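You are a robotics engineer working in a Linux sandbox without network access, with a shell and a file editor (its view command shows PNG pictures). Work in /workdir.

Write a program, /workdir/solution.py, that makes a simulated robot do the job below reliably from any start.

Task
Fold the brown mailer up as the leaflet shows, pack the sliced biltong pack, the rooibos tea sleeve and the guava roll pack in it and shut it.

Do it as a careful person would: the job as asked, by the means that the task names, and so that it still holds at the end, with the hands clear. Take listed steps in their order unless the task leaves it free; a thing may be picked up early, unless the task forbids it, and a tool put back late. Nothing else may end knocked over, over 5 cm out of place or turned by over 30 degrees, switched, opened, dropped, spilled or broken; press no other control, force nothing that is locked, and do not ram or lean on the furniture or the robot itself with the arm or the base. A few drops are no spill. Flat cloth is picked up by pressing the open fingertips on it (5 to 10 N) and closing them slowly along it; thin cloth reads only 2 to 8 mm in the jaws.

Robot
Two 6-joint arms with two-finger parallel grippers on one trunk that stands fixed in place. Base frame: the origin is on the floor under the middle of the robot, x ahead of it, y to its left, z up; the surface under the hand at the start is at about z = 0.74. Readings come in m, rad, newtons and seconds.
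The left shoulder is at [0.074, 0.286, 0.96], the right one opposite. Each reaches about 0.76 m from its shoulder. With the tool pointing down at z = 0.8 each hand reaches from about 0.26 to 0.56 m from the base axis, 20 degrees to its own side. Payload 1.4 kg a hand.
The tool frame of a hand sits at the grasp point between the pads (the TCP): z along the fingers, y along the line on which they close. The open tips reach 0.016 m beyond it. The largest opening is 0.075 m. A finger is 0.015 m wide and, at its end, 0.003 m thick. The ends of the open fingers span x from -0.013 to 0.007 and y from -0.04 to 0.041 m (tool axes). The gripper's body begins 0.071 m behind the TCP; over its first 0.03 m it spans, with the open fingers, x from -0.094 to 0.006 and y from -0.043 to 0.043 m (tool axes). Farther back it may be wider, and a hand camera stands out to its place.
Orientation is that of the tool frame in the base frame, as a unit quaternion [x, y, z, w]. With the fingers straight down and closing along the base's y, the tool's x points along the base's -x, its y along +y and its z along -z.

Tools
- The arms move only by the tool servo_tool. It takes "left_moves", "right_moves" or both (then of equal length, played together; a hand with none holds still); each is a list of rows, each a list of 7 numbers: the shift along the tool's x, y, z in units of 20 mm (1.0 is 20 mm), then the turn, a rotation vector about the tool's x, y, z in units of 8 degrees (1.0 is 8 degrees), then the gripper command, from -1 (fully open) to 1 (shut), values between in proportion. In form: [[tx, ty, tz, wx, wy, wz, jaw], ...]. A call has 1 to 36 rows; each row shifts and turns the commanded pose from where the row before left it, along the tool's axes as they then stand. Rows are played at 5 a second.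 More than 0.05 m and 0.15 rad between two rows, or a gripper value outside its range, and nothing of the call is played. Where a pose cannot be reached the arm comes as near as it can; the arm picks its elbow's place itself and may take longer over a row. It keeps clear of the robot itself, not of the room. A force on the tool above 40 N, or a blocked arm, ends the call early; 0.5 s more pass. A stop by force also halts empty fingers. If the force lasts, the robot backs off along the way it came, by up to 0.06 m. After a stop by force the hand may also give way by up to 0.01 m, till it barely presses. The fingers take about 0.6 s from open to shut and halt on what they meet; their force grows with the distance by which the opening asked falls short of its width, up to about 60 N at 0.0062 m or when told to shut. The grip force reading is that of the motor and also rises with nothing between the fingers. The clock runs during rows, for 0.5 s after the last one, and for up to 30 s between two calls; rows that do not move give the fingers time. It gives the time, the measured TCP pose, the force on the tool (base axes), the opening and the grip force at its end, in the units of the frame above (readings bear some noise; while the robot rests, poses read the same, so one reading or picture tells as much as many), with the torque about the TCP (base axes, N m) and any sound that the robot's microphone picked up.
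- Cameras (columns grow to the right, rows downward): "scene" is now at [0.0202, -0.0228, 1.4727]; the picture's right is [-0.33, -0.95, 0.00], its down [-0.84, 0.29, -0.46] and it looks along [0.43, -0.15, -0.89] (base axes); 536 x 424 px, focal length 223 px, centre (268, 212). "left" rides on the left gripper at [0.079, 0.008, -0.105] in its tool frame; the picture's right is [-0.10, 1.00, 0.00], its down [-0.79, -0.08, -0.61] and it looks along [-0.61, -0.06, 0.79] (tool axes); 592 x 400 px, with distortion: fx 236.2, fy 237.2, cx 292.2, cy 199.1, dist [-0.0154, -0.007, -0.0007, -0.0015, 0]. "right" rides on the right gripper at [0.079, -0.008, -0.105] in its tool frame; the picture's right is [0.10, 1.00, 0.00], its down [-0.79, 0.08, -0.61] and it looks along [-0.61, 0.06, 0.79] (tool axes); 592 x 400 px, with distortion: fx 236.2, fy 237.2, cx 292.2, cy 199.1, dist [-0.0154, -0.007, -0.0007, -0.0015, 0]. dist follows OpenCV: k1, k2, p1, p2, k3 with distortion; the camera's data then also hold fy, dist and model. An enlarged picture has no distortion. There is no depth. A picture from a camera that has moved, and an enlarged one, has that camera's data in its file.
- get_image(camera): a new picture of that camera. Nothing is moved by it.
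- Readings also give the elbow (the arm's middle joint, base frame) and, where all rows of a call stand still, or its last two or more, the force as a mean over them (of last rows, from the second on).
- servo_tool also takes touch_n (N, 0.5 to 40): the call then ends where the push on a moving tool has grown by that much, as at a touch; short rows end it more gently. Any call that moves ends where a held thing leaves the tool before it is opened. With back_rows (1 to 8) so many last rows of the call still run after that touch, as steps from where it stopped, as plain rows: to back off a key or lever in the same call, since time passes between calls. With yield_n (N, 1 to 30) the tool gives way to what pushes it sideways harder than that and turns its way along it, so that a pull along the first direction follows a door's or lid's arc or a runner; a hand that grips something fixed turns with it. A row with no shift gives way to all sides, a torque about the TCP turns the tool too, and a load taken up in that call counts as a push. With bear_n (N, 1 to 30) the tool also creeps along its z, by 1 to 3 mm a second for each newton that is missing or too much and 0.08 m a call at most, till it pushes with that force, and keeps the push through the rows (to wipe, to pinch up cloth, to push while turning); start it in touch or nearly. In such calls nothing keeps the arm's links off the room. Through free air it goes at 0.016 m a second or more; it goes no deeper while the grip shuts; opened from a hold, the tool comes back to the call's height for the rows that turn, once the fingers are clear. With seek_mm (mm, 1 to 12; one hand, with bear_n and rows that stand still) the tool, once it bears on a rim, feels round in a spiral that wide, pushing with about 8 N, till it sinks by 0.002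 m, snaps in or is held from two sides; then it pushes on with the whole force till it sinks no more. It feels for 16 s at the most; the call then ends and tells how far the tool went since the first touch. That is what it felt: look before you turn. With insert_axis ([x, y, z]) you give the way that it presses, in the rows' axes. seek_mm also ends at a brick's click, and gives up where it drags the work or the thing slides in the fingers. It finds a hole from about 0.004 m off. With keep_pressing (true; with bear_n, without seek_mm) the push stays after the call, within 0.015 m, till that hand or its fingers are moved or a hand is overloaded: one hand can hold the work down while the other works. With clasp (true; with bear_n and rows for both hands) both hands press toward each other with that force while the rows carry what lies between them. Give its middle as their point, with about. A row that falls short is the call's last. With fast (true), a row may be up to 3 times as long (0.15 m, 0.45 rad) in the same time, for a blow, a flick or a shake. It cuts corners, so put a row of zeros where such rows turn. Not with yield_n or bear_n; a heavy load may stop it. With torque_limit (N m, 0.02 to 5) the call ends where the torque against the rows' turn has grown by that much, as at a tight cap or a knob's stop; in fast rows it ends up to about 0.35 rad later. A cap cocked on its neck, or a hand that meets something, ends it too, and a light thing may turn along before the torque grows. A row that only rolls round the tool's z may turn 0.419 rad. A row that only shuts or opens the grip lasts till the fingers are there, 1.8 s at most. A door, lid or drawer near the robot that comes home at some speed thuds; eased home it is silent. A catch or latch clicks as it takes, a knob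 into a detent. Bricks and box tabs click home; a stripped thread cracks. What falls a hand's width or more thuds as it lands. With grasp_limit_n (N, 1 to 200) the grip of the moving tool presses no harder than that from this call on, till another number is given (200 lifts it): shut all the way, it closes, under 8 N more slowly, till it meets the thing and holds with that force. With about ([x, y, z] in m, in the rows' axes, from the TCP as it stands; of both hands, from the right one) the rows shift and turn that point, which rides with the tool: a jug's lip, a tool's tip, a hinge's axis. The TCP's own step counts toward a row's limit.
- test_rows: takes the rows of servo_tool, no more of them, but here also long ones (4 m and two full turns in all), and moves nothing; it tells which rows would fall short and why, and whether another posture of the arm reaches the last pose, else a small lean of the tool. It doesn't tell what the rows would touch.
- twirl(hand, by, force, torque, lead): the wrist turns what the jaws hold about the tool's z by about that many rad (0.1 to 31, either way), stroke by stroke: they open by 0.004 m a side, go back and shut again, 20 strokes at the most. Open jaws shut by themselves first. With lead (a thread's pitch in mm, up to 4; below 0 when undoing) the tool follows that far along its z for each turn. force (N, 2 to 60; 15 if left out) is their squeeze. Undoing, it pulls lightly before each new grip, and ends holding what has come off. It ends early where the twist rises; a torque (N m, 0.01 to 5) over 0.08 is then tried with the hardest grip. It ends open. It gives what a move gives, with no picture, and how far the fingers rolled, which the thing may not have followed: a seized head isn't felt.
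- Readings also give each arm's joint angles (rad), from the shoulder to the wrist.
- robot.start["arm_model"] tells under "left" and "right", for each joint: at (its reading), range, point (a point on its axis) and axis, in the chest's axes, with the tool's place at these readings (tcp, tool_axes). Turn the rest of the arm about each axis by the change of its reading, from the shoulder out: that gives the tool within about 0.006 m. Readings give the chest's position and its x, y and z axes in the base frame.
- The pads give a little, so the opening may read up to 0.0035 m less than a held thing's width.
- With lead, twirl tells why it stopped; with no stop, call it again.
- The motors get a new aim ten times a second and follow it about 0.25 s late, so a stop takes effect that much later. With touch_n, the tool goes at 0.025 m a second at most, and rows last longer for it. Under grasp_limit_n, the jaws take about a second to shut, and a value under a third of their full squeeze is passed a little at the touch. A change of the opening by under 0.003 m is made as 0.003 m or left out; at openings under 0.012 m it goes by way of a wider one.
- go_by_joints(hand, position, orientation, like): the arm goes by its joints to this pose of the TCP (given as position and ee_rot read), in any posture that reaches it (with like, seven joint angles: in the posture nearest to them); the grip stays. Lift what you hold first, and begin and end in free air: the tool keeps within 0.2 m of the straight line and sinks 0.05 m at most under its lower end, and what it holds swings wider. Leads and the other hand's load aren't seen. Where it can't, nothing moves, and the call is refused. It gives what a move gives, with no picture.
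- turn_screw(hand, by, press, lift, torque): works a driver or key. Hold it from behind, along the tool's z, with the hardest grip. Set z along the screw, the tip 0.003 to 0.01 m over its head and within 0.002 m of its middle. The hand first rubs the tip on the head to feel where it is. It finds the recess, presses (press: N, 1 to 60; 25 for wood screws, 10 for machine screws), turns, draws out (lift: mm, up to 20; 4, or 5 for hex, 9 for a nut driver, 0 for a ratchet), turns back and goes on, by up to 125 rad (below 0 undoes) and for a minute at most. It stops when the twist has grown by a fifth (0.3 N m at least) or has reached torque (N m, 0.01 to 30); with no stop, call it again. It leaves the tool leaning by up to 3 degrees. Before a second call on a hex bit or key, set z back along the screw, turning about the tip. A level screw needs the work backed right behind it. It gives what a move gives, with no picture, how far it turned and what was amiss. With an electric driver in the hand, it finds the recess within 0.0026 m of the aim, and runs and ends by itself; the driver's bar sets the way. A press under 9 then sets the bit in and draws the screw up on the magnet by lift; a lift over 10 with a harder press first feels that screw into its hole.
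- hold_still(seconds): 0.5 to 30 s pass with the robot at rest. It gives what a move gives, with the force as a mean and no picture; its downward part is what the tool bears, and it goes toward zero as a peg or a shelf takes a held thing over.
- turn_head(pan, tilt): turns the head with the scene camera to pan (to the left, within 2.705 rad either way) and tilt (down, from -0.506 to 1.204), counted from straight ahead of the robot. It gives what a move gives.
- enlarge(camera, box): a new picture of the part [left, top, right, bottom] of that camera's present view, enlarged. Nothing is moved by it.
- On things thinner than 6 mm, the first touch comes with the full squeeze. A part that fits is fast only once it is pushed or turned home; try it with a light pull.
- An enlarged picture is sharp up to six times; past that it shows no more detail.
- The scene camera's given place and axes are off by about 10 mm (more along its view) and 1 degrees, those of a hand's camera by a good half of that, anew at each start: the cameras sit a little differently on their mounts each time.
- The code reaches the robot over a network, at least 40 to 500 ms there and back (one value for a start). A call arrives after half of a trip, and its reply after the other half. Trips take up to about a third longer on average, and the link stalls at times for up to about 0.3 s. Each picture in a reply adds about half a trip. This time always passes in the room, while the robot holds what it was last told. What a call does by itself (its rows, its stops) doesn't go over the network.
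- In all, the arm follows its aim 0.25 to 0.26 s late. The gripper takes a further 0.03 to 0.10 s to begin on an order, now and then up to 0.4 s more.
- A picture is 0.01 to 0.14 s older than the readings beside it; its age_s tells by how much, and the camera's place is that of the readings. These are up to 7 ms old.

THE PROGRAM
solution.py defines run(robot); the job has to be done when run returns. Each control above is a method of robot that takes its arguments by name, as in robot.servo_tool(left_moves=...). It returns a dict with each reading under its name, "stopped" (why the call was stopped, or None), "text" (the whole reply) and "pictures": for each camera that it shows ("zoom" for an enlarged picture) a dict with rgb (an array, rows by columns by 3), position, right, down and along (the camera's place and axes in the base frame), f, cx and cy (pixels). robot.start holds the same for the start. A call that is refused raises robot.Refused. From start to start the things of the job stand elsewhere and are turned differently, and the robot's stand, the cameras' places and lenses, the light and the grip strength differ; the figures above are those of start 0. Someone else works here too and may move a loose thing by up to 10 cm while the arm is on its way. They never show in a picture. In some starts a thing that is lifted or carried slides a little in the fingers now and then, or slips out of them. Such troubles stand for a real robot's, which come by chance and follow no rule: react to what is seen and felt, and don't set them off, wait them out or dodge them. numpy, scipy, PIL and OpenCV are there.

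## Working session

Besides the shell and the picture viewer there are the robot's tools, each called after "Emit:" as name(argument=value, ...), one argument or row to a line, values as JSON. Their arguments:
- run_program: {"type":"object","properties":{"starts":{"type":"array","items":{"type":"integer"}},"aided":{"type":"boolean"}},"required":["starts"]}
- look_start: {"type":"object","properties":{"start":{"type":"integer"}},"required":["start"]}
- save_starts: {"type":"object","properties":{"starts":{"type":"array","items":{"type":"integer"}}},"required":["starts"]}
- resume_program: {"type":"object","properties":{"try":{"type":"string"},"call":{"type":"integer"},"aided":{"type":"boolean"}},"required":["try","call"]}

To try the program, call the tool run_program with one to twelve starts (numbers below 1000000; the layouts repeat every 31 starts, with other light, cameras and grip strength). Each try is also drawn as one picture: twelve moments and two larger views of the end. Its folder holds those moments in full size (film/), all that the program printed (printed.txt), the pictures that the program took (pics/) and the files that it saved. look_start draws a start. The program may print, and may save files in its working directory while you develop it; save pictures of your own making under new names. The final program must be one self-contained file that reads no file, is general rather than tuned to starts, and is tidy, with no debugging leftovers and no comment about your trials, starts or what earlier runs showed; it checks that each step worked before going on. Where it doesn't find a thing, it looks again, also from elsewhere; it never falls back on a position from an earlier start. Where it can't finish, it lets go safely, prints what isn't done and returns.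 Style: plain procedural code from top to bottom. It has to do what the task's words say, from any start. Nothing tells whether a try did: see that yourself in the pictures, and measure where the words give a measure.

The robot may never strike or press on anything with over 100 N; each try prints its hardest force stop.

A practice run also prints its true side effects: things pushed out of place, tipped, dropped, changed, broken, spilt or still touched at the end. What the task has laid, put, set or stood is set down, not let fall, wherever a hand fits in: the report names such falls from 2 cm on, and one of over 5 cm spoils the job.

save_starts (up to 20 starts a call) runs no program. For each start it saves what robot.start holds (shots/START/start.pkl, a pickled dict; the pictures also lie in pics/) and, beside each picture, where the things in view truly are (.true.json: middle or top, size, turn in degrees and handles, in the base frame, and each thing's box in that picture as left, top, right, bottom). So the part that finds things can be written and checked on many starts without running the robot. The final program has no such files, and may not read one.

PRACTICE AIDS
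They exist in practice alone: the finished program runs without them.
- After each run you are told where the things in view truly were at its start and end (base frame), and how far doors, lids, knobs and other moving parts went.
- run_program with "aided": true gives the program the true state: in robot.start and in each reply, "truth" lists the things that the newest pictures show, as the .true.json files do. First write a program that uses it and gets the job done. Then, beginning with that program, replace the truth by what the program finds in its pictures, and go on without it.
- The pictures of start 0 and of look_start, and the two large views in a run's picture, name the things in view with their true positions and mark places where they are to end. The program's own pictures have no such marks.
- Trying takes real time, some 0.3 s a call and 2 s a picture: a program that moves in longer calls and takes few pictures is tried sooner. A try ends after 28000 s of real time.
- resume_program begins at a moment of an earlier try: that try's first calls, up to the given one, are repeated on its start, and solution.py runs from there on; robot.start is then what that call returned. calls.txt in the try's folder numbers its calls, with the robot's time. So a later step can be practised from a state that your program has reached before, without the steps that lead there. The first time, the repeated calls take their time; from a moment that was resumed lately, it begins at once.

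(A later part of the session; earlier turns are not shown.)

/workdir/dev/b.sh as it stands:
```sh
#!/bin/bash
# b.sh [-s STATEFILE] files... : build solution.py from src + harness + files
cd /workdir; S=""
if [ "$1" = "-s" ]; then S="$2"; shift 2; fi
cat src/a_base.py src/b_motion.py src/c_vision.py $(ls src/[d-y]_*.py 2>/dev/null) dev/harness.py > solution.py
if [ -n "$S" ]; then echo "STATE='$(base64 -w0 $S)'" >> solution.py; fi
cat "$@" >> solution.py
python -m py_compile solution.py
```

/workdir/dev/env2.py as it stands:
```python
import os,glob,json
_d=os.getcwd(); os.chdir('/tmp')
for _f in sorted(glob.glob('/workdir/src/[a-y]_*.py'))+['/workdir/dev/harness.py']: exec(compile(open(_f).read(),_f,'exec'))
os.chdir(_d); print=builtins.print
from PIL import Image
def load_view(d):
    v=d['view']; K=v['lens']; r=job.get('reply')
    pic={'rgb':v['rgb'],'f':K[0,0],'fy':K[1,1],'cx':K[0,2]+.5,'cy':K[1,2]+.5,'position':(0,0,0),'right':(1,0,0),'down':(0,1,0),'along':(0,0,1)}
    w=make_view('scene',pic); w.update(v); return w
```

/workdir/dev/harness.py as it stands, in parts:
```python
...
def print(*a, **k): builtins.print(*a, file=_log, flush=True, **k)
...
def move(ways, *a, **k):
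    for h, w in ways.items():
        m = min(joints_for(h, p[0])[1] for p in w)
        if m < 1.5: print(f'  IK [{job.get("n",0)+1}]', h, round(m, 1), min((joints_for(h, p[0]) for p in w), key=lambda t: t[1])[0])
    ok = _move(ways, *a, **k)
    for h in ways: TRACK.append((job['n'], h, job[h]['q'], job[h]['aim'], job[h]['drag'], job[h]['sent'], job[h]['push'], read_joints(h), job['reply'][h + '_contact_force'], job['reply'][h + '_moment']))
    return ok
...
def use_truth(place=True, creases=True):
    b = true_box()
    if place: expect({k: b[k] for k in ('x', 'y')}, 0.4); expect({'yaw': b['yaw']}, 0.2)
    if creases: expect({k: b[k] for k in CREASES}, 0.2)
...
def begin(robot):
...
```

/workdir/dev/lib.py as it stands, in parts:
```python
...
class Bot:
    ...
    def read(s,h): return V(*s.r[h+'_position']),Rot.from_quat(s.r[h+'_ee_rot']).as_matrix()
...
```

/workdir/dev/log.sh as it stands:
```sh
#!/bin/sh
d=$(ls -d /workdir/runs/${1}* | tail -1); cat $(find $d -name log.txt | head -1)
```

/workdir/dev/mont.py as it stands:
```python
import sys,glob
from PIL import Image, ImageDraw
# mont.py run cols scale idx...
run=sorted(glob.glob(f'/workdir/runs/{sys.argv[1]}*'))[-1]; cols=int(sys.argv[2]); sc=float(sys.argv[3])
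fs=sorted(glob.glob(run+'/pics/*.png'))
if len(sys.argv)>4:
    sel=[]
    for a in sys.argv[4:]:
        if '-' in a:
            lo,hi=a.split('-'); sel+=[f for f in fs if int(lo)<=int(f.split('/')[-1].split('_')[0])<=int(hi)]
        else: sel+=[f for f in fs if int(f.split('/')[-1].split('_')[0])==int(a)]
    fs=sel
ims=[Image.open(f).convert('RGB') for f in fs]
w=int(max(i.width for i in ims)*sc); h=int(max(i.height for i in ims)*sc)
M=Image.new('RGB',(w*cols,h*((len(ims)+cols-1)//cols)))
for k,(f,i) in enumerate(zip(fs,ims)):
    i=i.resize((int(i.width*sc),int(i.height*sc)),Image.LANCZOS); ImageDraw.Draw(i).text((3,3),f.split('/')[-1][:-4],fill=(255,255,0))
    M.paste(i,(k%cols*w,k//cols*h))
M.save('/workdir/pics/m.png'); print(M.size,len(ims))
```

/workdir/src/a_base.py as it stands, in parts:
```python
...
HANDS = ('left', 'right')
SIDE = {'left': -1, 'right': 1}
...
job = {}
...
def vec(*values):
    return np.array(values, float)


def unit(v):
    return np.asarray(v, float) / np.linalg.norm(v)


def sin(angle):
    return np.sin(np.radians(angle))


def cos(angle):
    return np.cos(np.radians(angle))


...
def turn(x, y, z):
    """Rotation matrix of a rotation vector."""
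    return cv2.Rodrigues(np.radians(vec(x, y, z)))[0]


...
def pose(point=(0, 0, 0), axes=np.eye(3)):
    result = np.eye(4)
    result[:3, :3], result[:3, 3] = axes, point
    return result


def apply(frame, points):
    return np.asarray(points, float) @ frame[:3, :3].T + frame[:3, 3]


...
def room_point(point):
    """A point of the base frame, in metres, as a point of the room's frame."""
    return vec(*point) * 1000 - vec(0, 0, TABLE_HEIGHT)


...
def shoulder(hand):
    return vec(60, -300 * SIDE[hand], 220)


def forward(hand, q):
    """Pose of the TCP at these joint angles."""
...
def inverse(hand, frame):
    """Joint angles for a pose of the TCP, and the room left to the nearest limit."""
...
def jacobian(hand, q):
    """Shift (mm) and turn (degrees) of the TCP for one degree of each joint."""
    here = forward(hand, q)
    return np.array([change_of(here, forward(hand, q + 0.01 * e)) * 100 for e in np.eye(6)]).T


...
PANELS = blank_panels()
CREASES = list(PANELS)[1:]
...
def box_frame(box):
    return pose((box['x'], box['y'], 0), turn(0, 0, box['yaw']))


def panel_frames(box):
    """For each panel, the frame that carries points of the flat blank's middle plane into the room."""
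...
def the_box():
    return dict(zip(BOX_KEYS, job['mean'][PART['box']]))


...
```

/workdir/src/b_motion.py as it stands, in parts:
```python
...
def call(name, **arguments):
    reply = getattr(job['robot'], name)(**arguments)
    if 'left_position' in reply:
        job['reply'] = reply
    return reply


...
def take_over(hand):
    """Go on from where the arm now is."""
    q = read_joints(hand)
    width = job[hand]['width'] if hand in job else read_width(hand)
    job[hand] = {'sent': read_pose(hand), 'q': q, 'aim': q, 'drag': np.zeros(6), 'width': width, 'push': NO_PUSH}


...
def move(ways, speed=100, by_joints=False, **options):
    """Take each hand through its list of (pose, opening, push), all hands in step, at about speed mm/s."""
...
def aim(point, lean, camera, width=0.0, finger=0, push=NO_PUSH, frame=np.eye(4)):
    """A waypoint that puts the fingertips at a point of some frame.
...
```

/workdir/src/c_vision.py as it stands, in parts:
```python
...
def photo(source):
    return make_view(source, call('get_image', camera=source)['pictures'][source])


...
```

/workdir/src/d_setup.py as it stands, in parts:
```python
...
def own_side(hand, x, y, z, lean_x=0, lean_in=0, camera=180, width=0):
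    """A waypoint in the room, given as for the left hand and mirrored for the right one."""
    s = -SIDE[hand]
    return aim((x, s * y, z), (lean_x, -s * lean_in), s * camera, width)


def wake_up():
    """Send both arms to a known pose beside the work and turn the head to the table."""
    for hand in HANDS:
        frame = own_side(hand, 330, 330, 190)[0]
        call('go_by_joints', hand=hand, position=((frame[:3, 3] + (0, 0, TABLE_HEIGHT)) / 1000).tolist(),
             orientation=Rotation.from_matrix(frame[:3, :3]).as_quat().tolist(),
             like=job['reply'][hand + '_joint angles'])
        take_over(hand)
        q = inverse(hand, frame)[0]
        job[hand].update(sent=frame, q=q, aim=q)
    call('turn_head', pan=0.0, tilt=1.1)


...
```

View /workdir/pics/m.png

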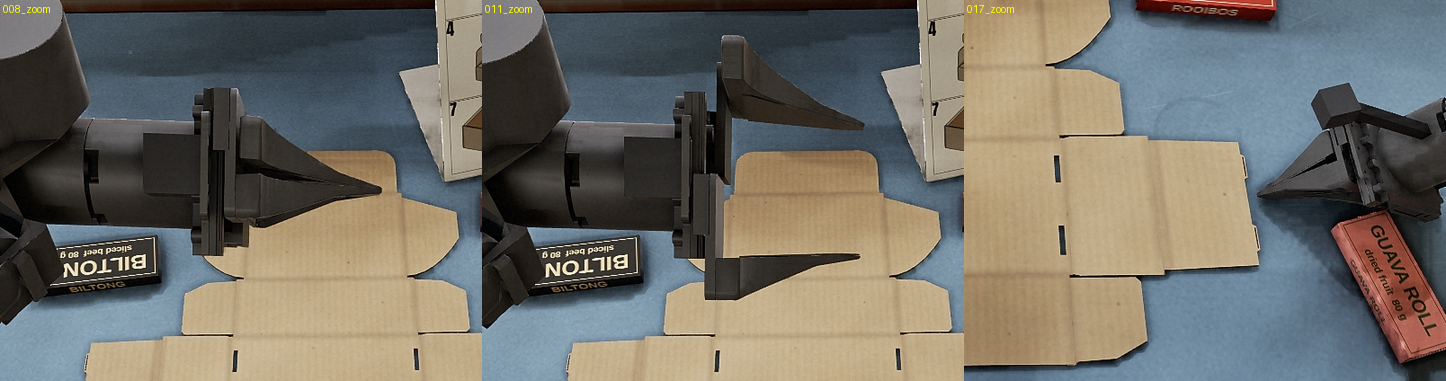

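```bash
cd /workdir; cat > dev/sim.py <<'EOF'
"""my own rough stand-in for the robot and the blank, from measurements; exec after env2"""
import mujoco, collections, time
from scipy.spatial import ConvexHull
PAR=dict(mu_table=0.5,mu_card=0.4,mu_finger=0.7,mu_pad=1.0,k=1.2,keep=0.54,yld=8.,lim=180.,err=0.)
PACKS_SIM={'biltong':(140,56,17,0.08),'rooibos':(125,54,18,0.05),'guava':(115,44,17,0.08)}
def _s(a): return ' '.join(f'{x:.6g}' for x in np.ravel(a))
def build_xml(box,P,packs):
    meshes=[]; rng=np.random.default_rng(P.get('seed',0))
    def mesh(name,v): meshes.append(f'<mesh name="{name}" vertex="{_s(np.array(v,float)/1000)}"/>'); return f'type="mesh" mesh="{name}"'
    def panel(n,origin):
        par,pt,ax,out=PANELS[n]; o=vec(*pt,0) if pt else vec(0,0,0); g=''; out=np.array(out,float)
        def slab(tag,pts,m=None):
            pts=np.array(pts,float); a=ConvexHull(pts).volume*1e-6
            return f'<geom name="{n}{tag}" {mesh(n+tag,[(x-o[0],y-o[1],z) for x,y in pts for z in (-1.4,1.4)])} mass="{a*0.45:.6f}" class="card"/>'
        def rect(tag,x0,x1,y0,y1): return f'<geom name="{n}{tag}" type="box" pos="{_s(vec((x0+x1)/2-o[0],(y0+y1)/2-o[1],0)/1000)}" size="{_s(vec(abs(x1-x0)/2,abs(y1-y0)/2,1.4)/1000)}" mass="{abs((x1-x0)*(y1-y0))*0.45e-6:.6f}" class="card"/>'
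        if n=='floor':
            g=rect('',-94.3,94.3,-61.5,61.5)
            for s in (-1,1):
                g+=rect(f'#o{s}',s*99,s*103.2,-61.5,61.5)
                for i,(a,b) in enumerate(((-61.5,-45),(-19.5,19.5),(45,61.5))): g+=rect(f'#b{s}{i}',s*94.3,s*99,a,b)
        elif n in ('front','back','lid') or n.endswith(('outer','top')): g=rect('',out[:,0].min(),out[:,0].max(),out[:,1].min(),out[:,1].max())
        else: g=slab('',out)
        if n.endswith('inner'):
            s=np.sign(out[0,0])
            for t in (-1,1): g+=rect(f'#tab{t}',s*253,s*256.5,t*21,t*43)
        kids=''.join(panel(c,o) for c in CREASES if PANELS[c][0]==n)
        if par is None: return f'<body name="floor" pos="{box["x"]/1000} {box["y"]/1000} 0.0014" euler="0 0 {box["yaw"]}"><freejoint name="floor"/>{g}{kids}</body>'
        on=out[abs((out-o[:2])@vec(-ax[1],ax[0]))<0.1]; L=np.ptp(on@vec(*ax))/1000
        return f'<body name="{n}" pos="{_s((o-origin)/1000)}"><joint name="{n}" axis="{ax[0]} {ax[1]} 0" range="-100 {P["lim"]}" stiffness="{P["k"]*L}" damping="{0.02*L}" armature="2e-5"/>{g}{kids}</body>'
    def arm(h):
        f=''
        for s in (-1,1):
            def ring(z,x0,x1,y0,y1): return [(x,s*y,z) for x in (x0,x1) for y in (y0,y1)]
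            f+=f'''<body name="{h}_f{s}" gravcomp="1"><joint name="{h}_f{s}" type="slide" axis="0 {s} 0" range="0 0.0375" armature="0.3" damping="60"/>
            <geom name="{h}:pad{s}" {mesh(f'{h}p{s}',ring(16,-7,4,0,1.2)+ring(-19,-42,6,0,1.2))} class="hand" friction="{P['mu_pad']} 0.005 0.0001"/>
            <geom name="{h}:tip{s}" {mesh(f'{h}t{s}',ring(16,-7,4,0.6,3)+ring(-19,-42,6,0.6,8))} class="hand"/>
            <geom name="{h}:finger{s}" {mesh(f'{h}g{s}',ring(-19,-42,6,0.6,8)+ring(-57,-80,6,2,25)+ring(-71,-88,6,2,25))} class="hand"/></body>'''
        c=-SIDE[h]*0.008; fr=P.get('fr',(0.2,0.9,0.65,0.08,0.06,0.05))
        def J(i,ax): return f'<joint name="{h}{i}" axis="{ax}" armature="0.03" damping="{(5,5,5,1,1,1)[i]}" frictionloss="{fr[i]}" solreffriction="0.004 1" solimpfriction="0.999 0.999 0.001"/>'
        return f'''<body name="{h}" pos="{_s((shoulder(h)+rng.normal(size=3)*P['err'])/1000)}" gravcomp="1">{J(0,'0 0 1')}<geom type="sphere" size="0.04" contype="0" conaffinity="0" mass="0.3"/>
        <body pos="0.02 0 0" gravcomp="1">{J(1,'0 1 0')}<geom name="{h}:upper" type="capsule" fromto="0 0 0 0 0 0.264" size="0.04" class="hand" mass="1"/>
        <body pos="0 0 0.264" euler="0 -90 0" gravcomp="1">{J(2,'0 1 0')}<geom name="{h}:forearm" type="capsule" fromto="0.03 0 0.06 0.245 0 0.06" size="0.042" class="hand" mass="0.8"/>
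        <body pos="0.245 0 0.06" gravcomp="1">{J(3,'0 1 0')}<geom name="{h}:wrist" type="capsule" fromto="0.074 0 0.065 0.02 0 0.05" size="0.034" class="hand" mass="0.3"/>
        <body pos="0.074 0 0" euler="0 -90 0" gravcomp="1">{J(4,'1 0 0')}<geom name="{h}:knuckle" type="sphere" size="0.036" class="hand" mass="0.2"/>
        <body gravcomp="1">{J(5,'0 0 1')}<geom name="{h}:motor" type="cylinder" fromto="0 0 0 0 0 -0.066" size="0.031" class="hand" mass="0.3"/>
        <body name="{h}_tcp" pos="-0.044 0 -0.1663" euler="0 180 0" gravcomp="1">
        <geom name="{h}:body" type="box" pos="-0.044 0 -0.086" size="0.05 0.043 0.015" class="hand" mass="0.1"/>
        <geom name="{h}:stalk" type="capsule" fromto="-0.02 0 -0.125 0.07 {c} -0.118" size="0.007" class="hand" mass="0.01"/>
        <geom name="{h}:camera" type="box" pos="0.088 {c} -0.117" size="0.016 0.016 0.014" euler="0 -38 0" class="hand" mass="0.02"/>{f}
        </body></body></body></body></body></body></body>'''
    body=panel('floor',vec(0,0,0)); arms=arm('left')+arm('right')
    pk=''.join(f'<body name="{n}" pos="{x/1000} {y/1000} {PACKS_SIM[n][2]/2000}" euler="0 0 {a}"><freejoint/><geom name="{n}" type="box" size="{_s(vec(*PACKS_SIM[n][:3])/2000)}" mass="{PACKS_SIM[n][3]}" friction="0.5 0.005 0.0001"/></body>' for n,(x,y,a) in packs.items())
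    act=''.join(f'<position joint="{h}{i}" kp="{k}"/>' for h in HANDS for i,k in enumerate(P.get('kp',(80,80,80,15,10,10))))+''.join(f'<position joint="{h}_f{s}" kp="19000" forcerange="-60 60"/>' for h in HANDS for s in (-1,1))
    eq=''.join(f'<joint joint1="{h}_f1" joint2="{h}_f-1" solref="0.004 1"/>' for h in HANDS)
    return f'''<mujoco><option timestep="0.002" integrator="implicitfast" cone="elliptic" impratio="10" noslip_iterations="0"><flag multiccd="enable"/></option>
    <default><geom solref="0.005 1" solimp="0.95 0.99 0.0005"/><default class="card"><geom friction="{P['mu_card']} 0.005 0.0001" solimp="0.99 0.999 0.0005"/></default>
    <default class="hand"><geom friction="{P['mu_finger']} 0.005 0.0001" mass="0.02" priority="2" solimp="0.99 0.999 0.0005"/></default></default>
    <asset>{''.join(meshes)}</asset><worldbody><geom name="table" type="plane" size="2 2 0.1" friction="{P['mu_table']} 0.005 0.0001" priority="1" solimp="0.99 0.999 0.0005"/>
    <geom name="plate" type="box" pos="0.0 0 0.155" size="0.165 0.45 0.012"/>{body}{arms}{pk}</worldbody>
    <contact>{''.join(f'<exclude body1="{h}_f1" body2="{h}_f-1"/><exclude body1="world" body2="{h}"/>' for h in HANDS)}</contact><equality>{eq}</equality><actuator>{act}</actuator></mujoco>'''
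class Sim:
    class Refused(Exception): pass
    def __init__(s,x=390,y=0,yaw=-90,sets={},packs={},**P):
        s.P=dict(PAR,**P); s.m=mujoco.MjModel.from_xml_string(build_xml(dict(x=x,y=y,yaw=yaw),s.P,packs)); s.d=mujoco.MjData(s.m); m,d=s.m,s.d; s.packs=list(packs)
        for i in range(m.ngeom):
            n=m.geom(i).name
            if ':' in n:
                L=n.startswith('left'); m.geom_contype[i]=2 if L else 4; m.geom_conaffinity[i]=5 if L else 3
                if n.endswith('upper'): m.geom_contype[i]=m.geom_conaffinity[i]=0
        m.body_contype[:]=7; m.body_conaffinity[:]=7
        s.ci=np.array([m.joint(n).qposadr[0] for n in CREASES]); s.top=np.zeros(16); s.ai={h:np.array([m.joint(f'{h}{i}').qposadr[0] for i in range(6)]) for h in HANDS}
        s.fi={h:np.array([m.joint(f'{h}_f{k}').qposadr[0] for k in (-1,1)]) for h in HANDS}; s.cmd={}; s.w={h:75. for h in HANDS}; s.wn=dict(s.w); s.names=[m.geom(i).name for i in range(m.ngeom)]
        for n,a in sets.items():
            now,st=a if isinstance(a,tuple) else (a,a); i=CREASES.index(n); d.qpos[s.ci[i]]=np.radians(now); s.top[i]=st/s.P['keep']+s.P['yld']
        for h in HANDS: s.put(h,own_side(h,330,330,190)[0])
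        s.touch={}; s.shots=[]; s.film=None; s.play(None,0.3); s.start=s.rep()
    def put(s,h,F):
        s.cmd[h]=F; q=np.radians(inverse(h,F)[0]); s.d.qpos[s.ai[h]]=q; s.d.qpos[s.fi[h]]=s.w[h]/2000; k=HANDS.index(h); s.d.ctrl[6*k:6*k+6]=q
    def tcp(s,h): b=s.d.body(h+'_tcp'); return pose(b.xpos*1000,b.xmat.reshape(3,3))
    def play(s,goal,T):
        m,d=s.m,s.d; c0=d.ctrl[:12].copy(); c1=c0 if goal is None else goal; n=int(round(T/0.02)); f=np.zeros(6)
        for i in range(n):
            for k,h in enumerate(HANDS): s.wn[h]+=np.clip(s.w[h]-s.wn[h],-2.5,2.5); d.ctrl[12+2*k:14+2*k]=s.wn[h]/2000
            s.top=np.maximum(s.top,np.degrees(d.qpos[s.ci])); m.qpos_spring[s.ci]=np.radians(s.P['keep']*np.maximum(s.top-s.P['yld'],0))
            for j in range(2): d.ctrl[:12]=c0+(c1-c0)*(i+(j+1)/2)/n; mujoco.mj_step(m,d,5)
            if i%2==0 and d.ncon:
                acc=collections.defaultdict(float)
                for j,(a,b) in enumerate(d.contact.geom):
                    a,b=sorted((s.names[a],s.names[b]),key=lambda n:':' not in n)
                    if ':' in a or not ('table' in (a,b)): mujoco.mj_contactForce(m,d,j,f); acc[a.rstrip('-1').split('#')[0]+'>'+b.rstrip('-1').split('#')[0]]+=f[0]
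                for k,v in acc.items():
                    if v>0.15: s.touch[k]=max(s.touch.get(k,0),v)
            if s.film and abs(d.time/s.film[0]-round(d.time/s.film[0]))*s.film[0]<0.01: s.shot(*s.film[1:])
    def box(s):
        b=s.d.body('floor'); R=b.xmat.reshape(3,3)
        return dict(x=b.xpos[0]*1000,y=b.xpos[1]*1000,yaw=np.degrees(np.arctan2(R[1,0],R[0,0])),**dict(zip(CREASES,np.degrees(s.d.qpos[s.ci])))),(round(np.degrees(np.arccos(min(1,R[2,2])))),round(b.xpos[2]*1000-1.4))
    def rep(s):
        r={'stopped':None,'text':'','clock':s.d.time,'pictures':{'zoom':None}}
        for k,h in enumerate(HANDS):
            q=np.degrees(s.d.qpos[s.ai[h]]); F=forward(h,q); r[h+'_position']=((F[:3,3]+(0,0,740))/1000).tolist(); r[h+'_ee_rot']=Rotation.from_matrix(F[:3,:3]).as_quat().tolist()
            r[h+'_width']=s.d.qpos[s.fi[h]].sum(); J=jacobian(h,q); J=np.r_[np.degrees(J[:3])/1000,J[3:]]; W=-np.linalg.lstsq(J.T,s.d.actuator_force[6*k:6*k+6],rcond=1e-3)[0]
            r[h+'_contact_force']=W[:3].tolist(); r[h+'_moment']=W[3:].tolist(); r[h+'_joint angles']=[0]*7; r[h+'_gripper_force']=abs(s.d.actuator_force[12+2*k])
        b,t=s.box(); job['tbox']=b; job['ttilt']=t
        return r
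    def servo_tool(s,left_moves=None,right_moves=None,fast=False,grasp_limit_n=None,**k):
        mv={'left':left_moves,'right':right_moves}; low={}
        for i in range(len(left_moves or right_moves)):
            goal=s.d.ctrl[:12].copy()
            for k,h in enumerate(HANDS):
                if not mv[h]: continue
                if grasp_limit_n: s.m.actuator_forcerange[12+2*k:14+2*k]=vec(-1,1)*min(60,grasp_limit_n)
                r=vec(*mv[h][i]); assert np.linalg.norm(r[:3])*20<=(150 if fast else 50) and np.linalg.norm(r[3:6])*8<=8.59*(3 if fast else 1)
                s.cmd[h]=s.cmd[h]@pose(r[:3]*20,turn(*r[3:6]*8)); q,room=inverse(h,s.cmd[h]); goal[6*k:6*k+6]=np.radians(q); s.w[h]=(1-r[6])*37.5
                room=min(room,q[2]-36)
                if room<low.get(h,(4,))[0]: low[h]=(round(room,1),q)
            s.play(goal,0.2)
        if low: print('  LIMIT',job.get('n',0)+1,low)
        s.play(None,0.5); return s.rep()
    def hold_still(s,seconds): s.play(None,seconds); return s.rep()
    def go_by_joints(s,hand,position,orientation,like=None): s.put(hand,pose(room_point(position),Rotation.from_quat(orientation).as_matrix())); s.play(None,0.2); return s.rep()
    def __getattr__(s,n):
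        if n in ('turn_head','get_image','enlarge'): return lambda **k:s.rep()
        raise AttributeError(n)
    def touched(s):
        o=' '.join(f'{k.replace("left","L").replace("right","R").replace(" ","")}:{v:.0f}' for k,v in sorted(s.touch.items())); s.touch={}; return o
    def shot(s,az=-60,el=25,at=(0,0,40),width=420,tag='',size=(330,260)):
        B=box_frame(s.box()[0]); c=apply(B,at)/1000; dirv=B[:3,:3]@vec(cos(az)*cos(el),sin(az)*cos(el),sin(el)); R=unit(np.cross((0,0,1),dirv)); U=np.cross(dirv,R); W,H=size; k=W/width*1000
        zb=np.full((H,W),-9.,np.float32); im=np.full((H,W,3),(150,175,205),np.uint8); m,d=s.m,s.d
        if not hasattr(Sim,'hull'): Sim.hull={}
        for g in range(m.ngeom):
            n=s.names[g]; t=m.geom_type[g]; sz=m.geom_size[g]
            if not n or n in ('table','plate') or n.endswith('upper'): continue
            if n not in Sim.hull:
                if t==7: i=m.geom_dataid[g]; v=m.mesh_vert[m.mesh_vertadr[i]:][:m.mesh_vertnum[i]].astype(float)
                elif t==6: v=np.array([(a,b,e) for a in (-1,1) for b in (-1,1) for e in (-1,1)])*sz
                else:
                    v=np.array([(sz[0]*cos(a),sz[0]*sin(a),z*(sz[1] if t!=2 else sz[0]*.4)) for a in range(0,360,45) for z in (-1,1)])
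                    if t!=5: v=np.r_[v,[(0,0,z*(sz[0]+(sz[1] if t==3 else 0))) for z in (-1,1)]]
                hl=ConvexHull(v); Sim.hull[n]=(v,hl.simplices,hl.equations[:,:3])
            v,F,N=Sim.hull[n]; M=d.geom_xmat[g].reshape(3,3); v=v@M.T+d.geom_xpos[g]-c; N=N@M.T; P=np.c_[W/2+k*v@R,H/2-k*v@U,v@dirv]
            col=vec(120,200,120) if n.startswith('left:') else vec(220,110,110) if n.startswith('right:') else vec(90,90,90) if n in PACKS_SIM else vec(240,215,120) if 'ear' in n or 'wing' in n else vec(215,175,130) if 'inner' not in n and 'flap' not in n else vec(235,200,170)
            for f,nn in zip(F,N):
                if nn@dirv<0.02: continue
                p=P[f]; lo=np.maximum(np.floor(p[:,:2].min(0)).astype(int),0); hi=np.minimum(np.ceil(p[:,:2].max(0)).astype(int)+1,(W,H))
                if (hi<=lo).any(): continue
                mk=np.zeros((hi[1]-lo[1],hi[0]-lo[0]),np.uint8); cv2.fillConvexPoly(mk,np.round((p[:,:2]-lo)*16).astype(np.int32),1,shift=4)
                yy,xx=np.mgrid[lo[1]:hi[1],lo[0]:hi[0]]; z=np.clip(p[0,2]-((xx-p[0,0])*(nn@R)-(yy-p[0,1])*(nn@U))/k/(nn@dirv),p[:,2].min(),p[:,2].max()); sl=np.s_[lo[1]:hi[1],lo[0]:hi[0]]; ok=(mk>0)&(z>zb[sl])
                zb[sl][ok]=z[ok]; im[sl][ok]=col*(0.62+0.38*nn@unit(dirv+0.7*U+0.5*R))
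        im[(abs(cv2.Laplacian(np.maximum(zb,-0.5),cv2.CV_32F))>0.006)]//=2
        cv2.putText(im,f'{job.get("n","")} {tag} {d.time:.1f}',(3,12),0,0.4,(0,0,0)); s.shots.append(im)
    def save(s,cols=4):
        if not s.shots: return
        S=s.shots+[s.shots[0]*0]*(-len(s.shots)%cols); Image.fromarray(np.vstack([np.hstack(S[i:i+cols]) for i in range(0,len(S),cols)])).save('/workdir/pics/m.png')
_T=T
def T(tag='',hands=()):
    b=_T(tag,hands); o=job['robot'].touched()
    if o and not job.get('quiet'): print('        ',o)
    return b
def true_box(things=None): return dict(job['tbox'])
def SH(*a,**k): job['robot'].shot(*a,**k)
def zoom(*a,**k): pass
def checkpoint(tag=''): pass
def local(**k):
    s=Sim(**k); begin(s); job['mean'][[15,31]]=0; s.rep()
    for h in HANDS: take_over(h); q=inverse(h,s.cmd[h])[0]; job[h].update(sent=s.cmd[h].copy(),q=q,aim=q)
    use_truth(); return s
EOF
sed -i 's/^STIFFNESS = .*/STIFFNESS = vec(80, 80, 80, 20, 10, 10)/; s/^FRICTION = .*/FRICTION = vec(0.15, 0.65, 0.45, 0.35, 0.35, 0.3)/' src/b_motion.py
cat > dev/f1.py <<'EOF'
def on_panel(name, x, y, off=0.0, **angles):
    """point of a panel (flat coordinates) in the box frame, off its inner face, and the inner normal"""
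    b = dict(the_box(), x=0, y=0, yaw=0, **{k.replace('_', ' '): v for k, v in angles.items()}); F = panel_frames(b)[name]
    return apply(F, (x, y, off)), F[:3, 2]
def front_test():
    B = box_frame(the_box()); X = 35
    def hold(z, f=0): return aim((10, 42, z), (25, -5), 200, push=(0, 0, -f), frame=B)
    def edge(a, gap=0., f=0., down=0., up=0.):
        p, n = on_panel('front', X, -133 - gap, -1, front=a); t = vec(0, cos(a), -sin(a))
        return aim(p + (0, 0, up), (-8, 12), 0, 45, 1, f * t + n * (0.02 * a + (0.7 if a else 0)) - vec(0, 0, down), B)
    move({'left': [hold(60)], 'right': [edge(0, 8, up=60)]}, 250, by_joints=True); T('above')
    move({'left': [hold(8), hold(3, 10)], 'right': [edge(0, 8, up=8), edge(0, 8, down=2)]}, 80); T('down', HANDS)
    move({'right': [edge(0, 0, 0, 2), edge(0, 0, 4, 2)]}, 30); T('in', ['right'])
    for a in (10, 30, 45, 60): move({'right': [edge(a - 7, 0, 4), edge(a, 0, 4)]}, 40); T(f'lift {a}', ['right']); SH()
    move({'right': [edge(60, 0, 0), edge(60, 15), edge(35, 22)]}, 80); a0 = T('free')['front']
    if a0 < 10: return
    def press(a, r=55, f=1.):
        p, n = on_panel('front', X, -61.5 - r, -4.4, front=a)
        return aim(p, (np.interp(a, [0, 90, 175], [-20, -20, -30]), np.interp(a, [30, 90, 130, 175], [32, 28, 15, 5])), 0, 0, 0, n * f * a / 29, B)
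    move({'right': [press(a0 - 3, 95, 0), press(a0 - 12, 75, 0), press(a0, 64, 0)]}, 80); T('under', ['right']); SH()
    last = 40
    for top in (90, 130, 155, 180):
        move({'right': [press(a, np.interp(a, [30, 60], [62, 55])) for a in range(last, top + 1, 5)]}, 60); T(f'push {top}', ['right']); last = top; SH(); zoom((0, -40, 30), 50)
    move({'right': [press(180, f=2.2)]}, 60); T('hard', ['right'])
    move({'right': [press(a, f=max(0, (a - 90) / 90)) for a in range(175, 60, -15)] + [press(70, 100, 0)]}, 100); T('released', ['right']); SH(); zoom((0, -40, 30), 50)
EOF
cat > /tmp/a.py <<'EOF'
exec(open('/workdir/dev/env2.py').read()); exec(open('/workdir/dev/sim.py').read()); exec(open('/workdir/dev/f1.py').read())
t=time.time(); s=local(x=405,y=-14); front_test(); s.save(5); print(time.time()-t,s.d.time)
EOF
python /tmp/a.py
```

```text
[1] above (405,-14,-90.0) 
[2] down (405,-14,-90.0)  | l tip[10.9 39.8  4.9] e[ 0.9 -2.1  1.9] F[ 1.4  2.7 13.2] w-0.1 | r tip[  35.8 -122.2    5.6] e[ 0.5 -3.1  0.6] F[-0.4 -0.5  7.1] w45.0
         L:tip>floor:44 R:tip>table:9
[3] in (405,-14,-90.0)  | r tip[  34.8 -110.9    6.8] e[-0.3  0.6  1.7] F[ 2.2 -5.3  0.3] w45.2
         L:tip>floor:14 R:pad>front:3 R:tip>table:9
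[4] lift 10 (405,-14,-89.9) front=10 | r tip[  34.8 -109.9   18.7] e[-0.4  0.7  1.2] F[ 0.  -4.4 -3.2] w45.2
         L:tip>floor:13 R:pad>front:4
[5] lift 30 (405,-14,-89.9) front=29 | r tip[  34.8 -101.8   41.6] e[-0.3  0.7  0.7] F[-0.3 -4.2 -2.6] w45.2
         L:tip>floor:13 R:pad>front:4
[6] lift 45 (405,-14,-89.9) front=43 | r tip[ 34.9 -91.4  55.6] e[-0.3 -0.1 -0.3] F[-0.5 -4.  -2.2] w45.2
         L:tip>floor:13 R:pad>front:3
[7] lift 60 (405,-14,-89.9) front=55 | r tip[ 35.  -79.5  65.5] e[-0.2 -2.6 -2. ] F[ 3.7 -7.6  2.2] w45.2
         L:tip>floor:13 R:pad>front:3
[8] free (405,-14,-89.9) front=25
         L:tip>floor:15 R:pad>front:3
[9] under (405,-14,-89.9) front=25 | r tip[  19.3 -115.4   39.9] e[-14.8   6.3  15. ] F[ 2.7 -1.8  7.6] w-0.0
         L:tip>floor:13 R:knuckle>plate:76 R:motor>plate:69
[10] push 90 (405,-14,-89.9) front=25 | r tip[ 35.3 -53.9  64.6] e[ 0.3 11.9  7.8] F[ 3.8 -4.   1.9] w0.0
         L:tip>floor:13 R:knuckle>plate:5
[11] push 130 (405,-14,-89.9) front=25 | r tip[ 41.3 -19.7  45.8] e[ 6.   9.8 -0.6] F[ 2.9 -4.8  1.4] w-0.0
         L:tip>floor:13
[12] push 155 (405,-14,-89.9) front=25 | r tip[ 45.5 -13.8  18.6] e[ 9.9  0.2 -9.8] F[ 2.4 -5.   1.5] w0.0
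         L:tip>floor:13
[13] push 180 (405,-14,-89.9) front=25 | r tip[ 47.2 -15.1   4.8] e[11.6 -7.8 -0.7] F[ 4.6 -5.5 14.3] w0.0
         L:body>R:body:3 L:tip>floor:13 R:tip>floor:12
[14] hard (405,-14,-89.9) front=25 | r tip[ 47.  -15.1   4.7] e[11.5 -7.8 -0.7] F[ 4.2 -4.3 21.7] w-0.0
         L:body>R:body:2 L:tip>floor:12 R:tip>floor:19
[15] released (405,-14,-89.9) front=25 | r tip[  34.4 -100.2   94.8] e[-0.5  0.2  0.9] F[ 0.3  1.1 -3.5] w0.0
         L:body>R:body:2 L:tip>floor:13 R:tip>floor:19
5.311534404754639 26.999999999995914
```

```bash
cd /workdir; python - <<'EOF'
s=open('dev/f1.py').read()
a=s.index("    def press(a")
s=s[:a]+'''    def press(a, f=1., back=0., up=0.):
        p, n = on_panel('front', X, -133, -1.4, front=a); b = max(a, 75)
        p = p - 16 * vec(0, -cos(b), sin(b)) + (3 + back) * vec(0, -sin(b), -cos(b)) + (0, 0, up)
        return aim(p, (np.interp(a, [0, 90, 175], [-15, -20, -30]), np.interp(a, [30, 90, 130, 175], [15, 15, 10, 5])), 0, 0, 0, f * (n * a / 29 + vec(0, 1.5 * cos(min(a, 90)), 0)), B)
    move({'right': [press(a0, 0, 14, 20), press(a0, 0, 12), press(a0, 0)]}, 80); T('under', ['right']); SH()
    last = int(a0)
    for top in (90, 130, 155, 180):
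        move({'right': [press(a) for a in np.linspace(last, top, 8)]}, 60); T(f'push {top}', ['right']); last = top; SH(); zoom((0, -40, 30), 50)
    move({'right': [press(180, f=2.2)]}, 60); T('hard', ['right'])
    move({'right': [press(a, f=max(0, (a - 90) / 90)) for a in range(175, 60, -15)] + [press(70, 0, 5, 40)]}, 100); T('released', ['right']); SH(); zoom((0, -40, 30), 50)
'''
s=s.replace("aim((10, 42, z), (25, -5), 200,","aim((-5, 42, z), (30, 0), 250,")
open('dev/f1.py','w').write(s)
EOF
python /tmp/a.py
```

```text
[1] above (405,-14,-90.0) 
[2] down (405,-14,-90.0)  | l tip[-4.3 39.6  4.8] e[ 0.7 -2.3  1.8] F[ 0.2  1.  13.4] w-0.2 | r tip[  35.9 -122.2    5.6] e[ 0.5 -3.1  0.6] F[-0.4 -0.5  7.1] w45.0
         L:tip>floor:11 R:tip>table:9
[3] in (406,-14,-89.9)  | r tip[  34.8 -110.9    7. ] e[-0.3  0.7  1.9] F[ 2.2 -5.4  0.5] w45.2
         L:tip>floor:11 R:pad>front:3 R:tip>table:9
[4] lift 10 (406,-14,-89.9) front=10 | r tip[  34.8 -109.9   18.8] e[-0.4  0.8  1.3] F[ 0.  -4.3 -3.2] w45.2
         L:tip>floor:11 R:pad>front:4
[5] lift 30 (406,-14,-89.9) front=29 | r tip[  34.8 -101.7   41.7] e[-0.4  0.8  0.7] F[-0.3 -4.2 -2.6] w45.2
         L:tip>floor:11 R:pad>front:4
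[6] lift 45 (406,-14,-89.9) front=43 | r tip[ 34.9 -91.4  55.6] e[-0.3  0.  -0.3] F[-0.5 -3.9 -2.2] w45.2
         L:tip>floor:11 R:pad>front:3
[7] lift 60 (406,-14,-89.9) front=55 | r tip[ 34.9 -79.5  65.5] e[-0.3 -2.5 -2. ] F[ 3.7 -7.6  2.2] w45.1
         L:tip>floor:11 R:pad>front:3
[8] free (406,-14,-89.9) front=25
         L:tip>floor:13 R:pad>front:3
[9] under (406,-14,-89.9) front=25 | r tip[  36.1 -127.9   12.9] e[ 1.2 -1.4 -0.9] F[ 3.9 -3.9  2.3] w-0.0
         L:tip>floor:12 R:tip>front:0
[10] push 90 (406,-14,-89.8) front=85 | r tip[ 35.2 -70.6  55.8] e[ 0.4 -3.5 -1. ] F[ 3.3 -8.   1.4] w-0.1
         L:tip>floor:13 R:tip>front:3
[11] push 130 (406,-14,-89.8) front=127 | r tip[ 35.4 -32.8  46.4] e[ 0.4 -2.5 -0.4] F[ 2.7 -8.8  4.4] w-0.1
         L:tip>floor:12 R:tip>front:5
[12] push 155 (406,-14,-89.8) front=142 Lfe=-8 Rfe=-8 | r tip[ 35.2 -22.8  37. ] e[ 0.4 -8.3  8.2] F[  5.3 -11.7  14.2] w-0.2
         floor>Lfrontear:63 floor>Rfrontear:63 Louter>Lfrontear:4 L:tip>floor:12 Router>Rfrontear:4 R:tip>front:14
[13] push 180 (406,-14,-89.8) front=162 Lfe=-86 Rfe=-86 | r tip[ 34.4 -14.3  21.1] e[-0.2 -6.8 15.1] F[ 5.7 -5.1 21.4] w-0.2
         floor>Lfrontear:159 floor>Rfrontear:159 Louter>Lfrontear:1 L:tip>floor:12 Router>Rfrontear:1 R:tip>front:27
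[14] hard (406,-14,-89.8) front=162 Lfe=-87 Rfe=-87 | r tip[ 34.1 -14.3  20.5] e[-0.6 -6.9 14.5] F[ 4.7 -3.9 28.5] w-0.1
         floor>Lfrontear:155 floor>Rfrontear:155 L:tip>floor:12 R:tip>front:26
[15] released (406,-14,-89.8) front=83 | r tip[ 33.9 -91.3  92.3] e[-0.8  0.5  1.7] F[ 0.5  0.6 -2.6] w-0.0
         floor>Lfrontear:154 floor>Rfrontear:154 L:tip>floor:12 R:tip>front:26
9.080867290496826 26.999999999995914
```

View /workdir/pics/m.png

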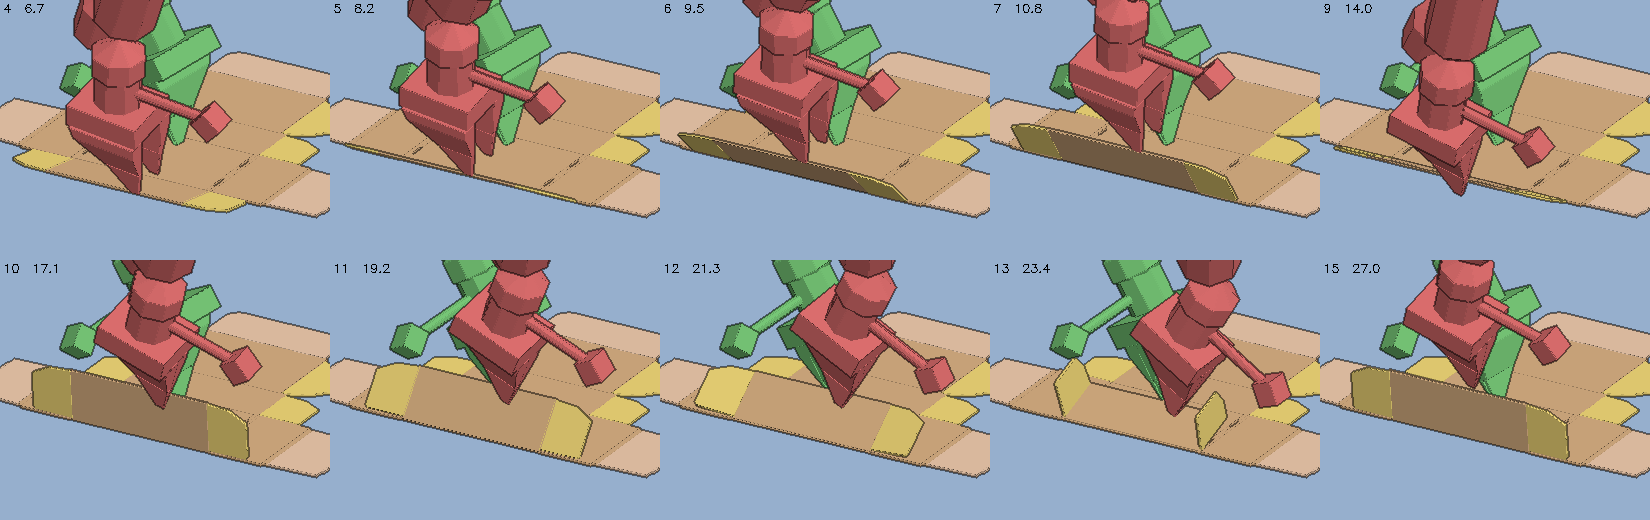

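```bash
cd /workdir; cat > dev/e10.py <<'EOF'
def run(robot):
    begin(robot); use_truth(); front_test(); checkpoint()
EOF
dev/b.sh -s runs/019_start29/state023.pkl dev/f1.py dev/e10.py
```

```text
(no output)
```

Emit:
resume_program(
  try="019_start29",
  call=23,
  aided=true,
)

```text
start 29: the program crashed; ended at 29 s after 4 calls; force stops 0; side effects: home parcel is still touched; picture: runs/020_start29/film.png
truly, at the start (base frame, m): brown mailer middle [0.405, -0.014, 0.741], turned -89.0 degrees; sliced biltong pack middle [0.619, 0.365, 0.748], turned -82.0 degrees; brown mailer inside top [0.409, -0.014, 0.743], turned -89.0 degrees; rooibos tea sleeve middle [0.627, -0.298, 0.749], turned 152.0 degrees; guava roll pack middle [0.371, -0.407, 0.748], turned -63.0 degrees; brown mailer left front ear middle [0.306, 0.111, 0.741], turned to -0.0 degrees (shut 90.0, open 0.0); brown mailer left outer wall middle [0.402, 0.126, 0.741], turned to 0.0 degrees (shut 90.0, open 0.0); brown mailer left wall top middle [0.401, 0.165, 0.741], turned to 0.0 degrees (shut 90.0, open 0.0); brown mailer right front ear middle [0.312, -0.144, 0.741], turned to -0.0 degrees (shut 90.0, open 0.0); brown mailer front wall middle [0.308, -0.017, 0.741], turned to 0.0 degrees (shut 90.0, open 0.0); brown mailer left inner wall middle [0.4, 0.205, 0.741], turned to 0.0 degrees (shut 90.0, open 0.0); brown mailer right outer wall middle [0.409, -0.154, 0.741], turned to -0.0 degrees (shut 90.0, open 0.0); brown mailer right wall top middle [0.41, -0.194, 0.741], turned to 0.0 degrees (shut 90.0, open 0.0); brown mailer left back ear middle [0.499, 0.116, 0.741], turned to 0.0 degrees (shut 90.0, open 0.0); brown mailer right inner wall middle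 [0.411, -0.233, 0.741], turned to 0.0 degrees (shut 90.0, open 0.0); brown mailer back wall middle [0.504, -0.012, 0.741], turned to -0.0 degrees (shut 90.0, open 0.0)
truly, at the end (base frame, m): brown mailer middle [0.406, -0.014, 0.741], turned -89.0 degrees; sliced biltong pack middle [0.619, 0.365, 0.748], turned -82.0 degrees; brown mailer inside top [0.41, -0.014, 0.743], turned -89.0 degrees; rooibos tea sleeve middle [0.627, -0.298, 0.749], turned 152.0 degrees; guava roll pack middle [0.371, -0.407, 0.748], turned -63.0 degrees; brown mailer front wall middle [0.308, -0.017, 0.741], turned to -0.0 degrees (shut 90.0, open 0.0); brown mailer back wall middle [0.504, -0.012, 0.741], turned to 0.0 degrees (shut 90.0, open 0.0); brown mailer right front ear middle [0.312, -0.144, 0.742], turned to 0.0 degrees (shut 90.0, open 0.0); brown mailer left back ear middle [0.499, 0.116, 0.741], turned to 0.0 degrees (shut 90.0, open 0.0); brown mailer left outer wall middle [0.402, 0.126, 0.741], turned to 0.0 degrees (shut 90.0, open 0.0); brown mailer right outer wall middle [0.409, -0.154, 0.741], turned to 0.0 degrees (shut 90.0, open 0.0); brown mailer right back ear middle [0.505, -0.14, 0.741], turned to 0.0 degrees (shut 90.0, open 0.0); brown mailer lid middle [0.6, -0.01, 0.741], turned to -0.0 degrees (shut 90.0, open 0.0); brown mailer left front ear middle [0.306, 0.111, 0.742], turned to 0.0 degrees (shut 90.0, open 0.0); brown mailer left wall top middle [0.401, 0.165, 0.742], turned to -0.0 degrees (shut 90.0, open 0.0); brown mailer right wall top middle [0.41, -0.194, 0.742], turned to -0.0 degrees (shut 90.0, open 0.0)
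truly, parts that move: brown mailer left front ear turns from 90 (shut) to 0 (open) degrees: -0 at the start, -0 to -0 on the way, 0 at the end; brown mailer left outer wall turns from 90 (shut) to 0 (open) degrees: 0 at the start, 0 to 0 on the way, 0 at the end; brown mailer left wall top turns from 90 (shut) to 0 (open) degrees: 0 at the start, 0 to 0 on the way, -0 at the end; brown mailer right front ear turns from 90 (shut) to 0 (open) degrees: -0 at the start, -0 to -0 on the way, 0 at the end; brown mailer front wall turns from 90 (shut) to 0 (open) degrees: 0 at the start, 0 to 0 on the way, -0 at the end; brown mailer left inner wall turns from 90 (shut) to 0 (open) degrees: 0 at the start, 0 to 0 on the way, 0 at the end; brown mailer right outer wall turns from 90 (shut) to 0 (open) degrees: -0 at the start, -0 to -0 on the way, 0 at the end; brown mailer right wall top turns from 90 (shut) to 0 (open) degrees: 0 at the start, 0 to 0 on the way, -0 at the end
Traceback (most recent call last):
  File "solution.py", line 719, in run
    begin(robot); use_truth(); front_test(); checkpoint()
                               ~~~~~~~~~~^^
  File "solution.py", line 705, in front_test
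    for a in (10, 30, 45, 60): move({'right': [edge(a - 7, 0, 4), edge(a, 0, 4)]}, 40); T(f'lift {a}', ['right']); SH()
                                                                                                                   ^^
NameError: name 'SH' is not defined
```

```bash
cd /workdir; dev/log.sh 020; python dev/mont.py 020 3 0.7; ls runs/020*/pics | grep png
```

```text
[24] above (405,-14,-88.6) 
[25] down (405,-14,-88.6)  | l tip[-7.8 39.8  2.1] e[-2.5 -2.  -0.7] F[-0.8 -1.8 10.4] w0.0 | r tip[  37.8 -123.     4.8] e[ 2.4 -3.8 -0.2] F[ 1.3 -1.4  6.7] w45.0
[26] in (406,-14,-88.6)  | r tip[ 34.7 -95.6  12.3] e[-0.6 15.6  7. ] F[-1.3  0.8 -0.4] w45.0
[27] lift 10 (406,-14,-88.6)  | r tip[ 33.9 -90.2  26.4] e[-1.5 19.7  8.7] F[ 0.8 -0.5 -1.4] w45.0
(1242, 280) 1
027_right.png
```

```bash
cd /workdir; cat >> dev/harness.py <<'EOF'
def SH(*a, **k): pass
EOF
cat > dev/e10.py <<'EOF'
def run(robot):
    begin(robot); X = 35; first=True
    for lx,ly,dn,adv,f in ((0,12,5,3,6),(0,5,5,3,6),(0,0,5,3,6),(0,12,3,8,3),(0,5,3,8,3),(0,12,4,14,0),(-8,12,5,3,6),(0,20,5,3,6)):
        use_truth(); B = box_frame(the_box()); print('==',lx,ly,dn,adv,f)
        def hold(z, f=0): return aim((-5, 42, z), (30, 0), 250, push=(0, 0, -f), frame=B)
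        def edge(a, gap=0., f=0., down=0., up=0.):
            p, n = on_panel('front', X, -133 - gap, -1, front=a); t = vec(0, cos(a), -sin(a))
            return aim(p + (0, 0, up), (lx, ly), 0, 45, 1, f * t + n * (0.02 * a + (0.7 if a else 0)) - vec(0, 0, down), B)
        if first:
            move({'left': [hold(60)], 'right': [edge(0, 8, up=60)]}, 250, by_joints=True); move({'left': [hold(8), hold(3, 10)]}); first=False
        move({'right': [edge(0,3,up=15),edge(0, 3, up=5), edge(0, 3, down=dn)]}, 60); T('down', ['right'])
        move({'right': [edge(0, -adv, f, dn)]}, 30); T('in  ', ['right'])
        move({'right': [edge(0,-2,4),edge(7, -2, 4)]}, 30); T('lift', ['right'])
        move({'right': [edge(4, 0, 0),edge(4, 12, 0),edge(0,10,up=15)]}, 80)
EOF
dev/b.sh -s runs/019_start29/state023.pkl dev/f1.py dev/e10.py
```

```text
(no output)
```

Emit:
resume_program(
  try="019_start29",
  call=23,
  aided=true,
)

```text
start 29: the program ran to its end; ended at 73 s after 34 calls; force stops 0; side effects: home parcel is still touched; picture: runs/021_start29/film.png
truly, at the start (base frame, m): brown mailer middle [0.405, -0.014, 0.741], turned -89.0 degrees; sliced biltong pack middle [0.619, 0.365, 0.748], turned -82.0 degrees; brown mailer inside top [0.409, -0.014, 0.743], turned -89.0 degrees; rooibos tea sleeve middle [0.627, -0.298, 0.749], turned 152.0 degrees; guava roll pack middle [0.371, -0.407, 0.748], turned -63.0 degrees; brown mailer left front ear middle [0.306, 0.111, 0.741], turned to -0.0 degrees (shut 90.0, open 0.0); brown mailer left outer wall middle [0.402, 0.126, 0.741], turned to 0.0 degrees (shut 90.0, open 0.0); brown mailer left wall top middle [0.401, 0.165, 0.741], turned to 0.0 degrees (shut 90.0, open 0.0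); brown mailer right front ear middle [0.312, -0.144, 0.741], turned to -0.0 degrees (shut 90.0, open 0.0); brown mailer front wall middle [0.308, -0.017, 0.741], turned to 0.0 degrees (shut 90.0, open 0.0); brown mailer left inner wall middle [0.4, 0.205, 0.741], turned to 0.0 degrees (shut 90.0, open 0.0); brown mailer right outer wall middle [0.409, -0.154, 0.741], turned to -0.0 degrees (shut 90.0, open 0.0); brown mailer right wall top middle [0.41, -0.194, 0.741], turned to 0.0 degrees (shut 90.0, open 0.0); brown mailer left back ear middle [0.499, 0.116, 0.741], turned to 0.0 degrees (shut 90.0, open 0.0); brown mailer right inner wall middle [0.411, -0.233, 0.741], turned to 0.0 degrees (shut 90.0, open 0.0); brown mailer back wall middle [0.504, -0.012, 0.741], turned to -0.0 degrees (shut 90.0, open 0.0)
truly, at the end (base frame, m): brown mailer middle [0.413, -0.016, 0.741], turned -86.0 degrees; sliced biltong pack middle [0.619, 0.365, 0.748], turned -82.0 degrees; brown mailer inside top [0.417, -0.015, 0.743], turned -86.0 degrees; rooibos tea sleeve middle [0.627, -0.298, 0.749], turned 152.0 degrees; guava roll pack middle [0.371, -0.407, 0.748], turned -63.0 degrees; brown mailer front wall middle [0.316, -0.023, 0.742], turned to 0.4 degrees (shut 90.0, open 0.0); brown mailer back wall middle [0.511, -0.008, 0.741], turned to 0.0 degrees (shut 90.0, open 0.0); brown mailer right front ear middle [0.327, -0.151, 0.742], turned to 0.0 degrees (shut 90.0, open 0.0); brown mailer left back ear middle [0.5, 0.119, 0.742], turned to 0.0 degrees (shut 90.0, open 0.0); brown mailer left outer wall middle [0.403, 0.124, 0.742], turned to 0.0 degrees (shut 90.0, open 0.0); brown mailer right back ear middle [0.52, -0.136, 0.742], turned to 0.0 degrees (shut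 90.0, open 0.0); brown mailer lid middle [0.607, -0.001, 0.742], turned to -0.0 degrees (shut 90.0, open 0.0); brown mailer right outer wall middle [0.424, -0.155, 0.742], turned to 0.0 degrees (shut 90.0, open 0.0); brown mailer left wall top middle [0.399, 0.164, 0.742], turned to -0.0 degrees (shut 90.0, open 0.0); brown mailer left front ear middle [0.307, 0.104, 0.742], turned to 0.0 degrees (shut 90.0, open 0.0); brown mailer left lid wing middle [0.598, 0.118, 0.742], turned to 0.0 degrees (shut 90.0, open 0.0)
truly, parts that move: brown mailer left front ear turns from 90 (shut) to 0 (open) degrees: -0 at the start, -0 to -0 on the way, 0 at the end; brown mailer left outer wall turns from 90 (shut) to 0 (open) degrees: 0 at the start, 0 to 0 on the way, 0 at the end; brown mailer left wall top turns from 90 (shut) to 0 (open) degrees: 0 at the start, 0 to 0 on the way, -0 at the end; brown mailer right front ear turns from 90 (shut) to 0 (open) degrees: -0 at the start, -0 to -0 on the way, 0 at the end; brown mailer front wall turns from 90 (shut) to 0 (open) degrees: 0 at the start, 0 to 7 on the way, 0.4 at the end; brown mailer left inner wall turns from 90 (shut) to 0 (open) degrees: 0 at the start, 0 to 0 on the way, 0 at the end; brown mailer right outer wall turns from 90 (shut) to 0 (open) degrees: -0 at the start, -0 to -0 on the way, 0 at the end; brown mailer right wall top turns from 90 (shut) to 0 (open) degrees: 0 at the start, 0 to 0 on the way, -0 at the end
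```

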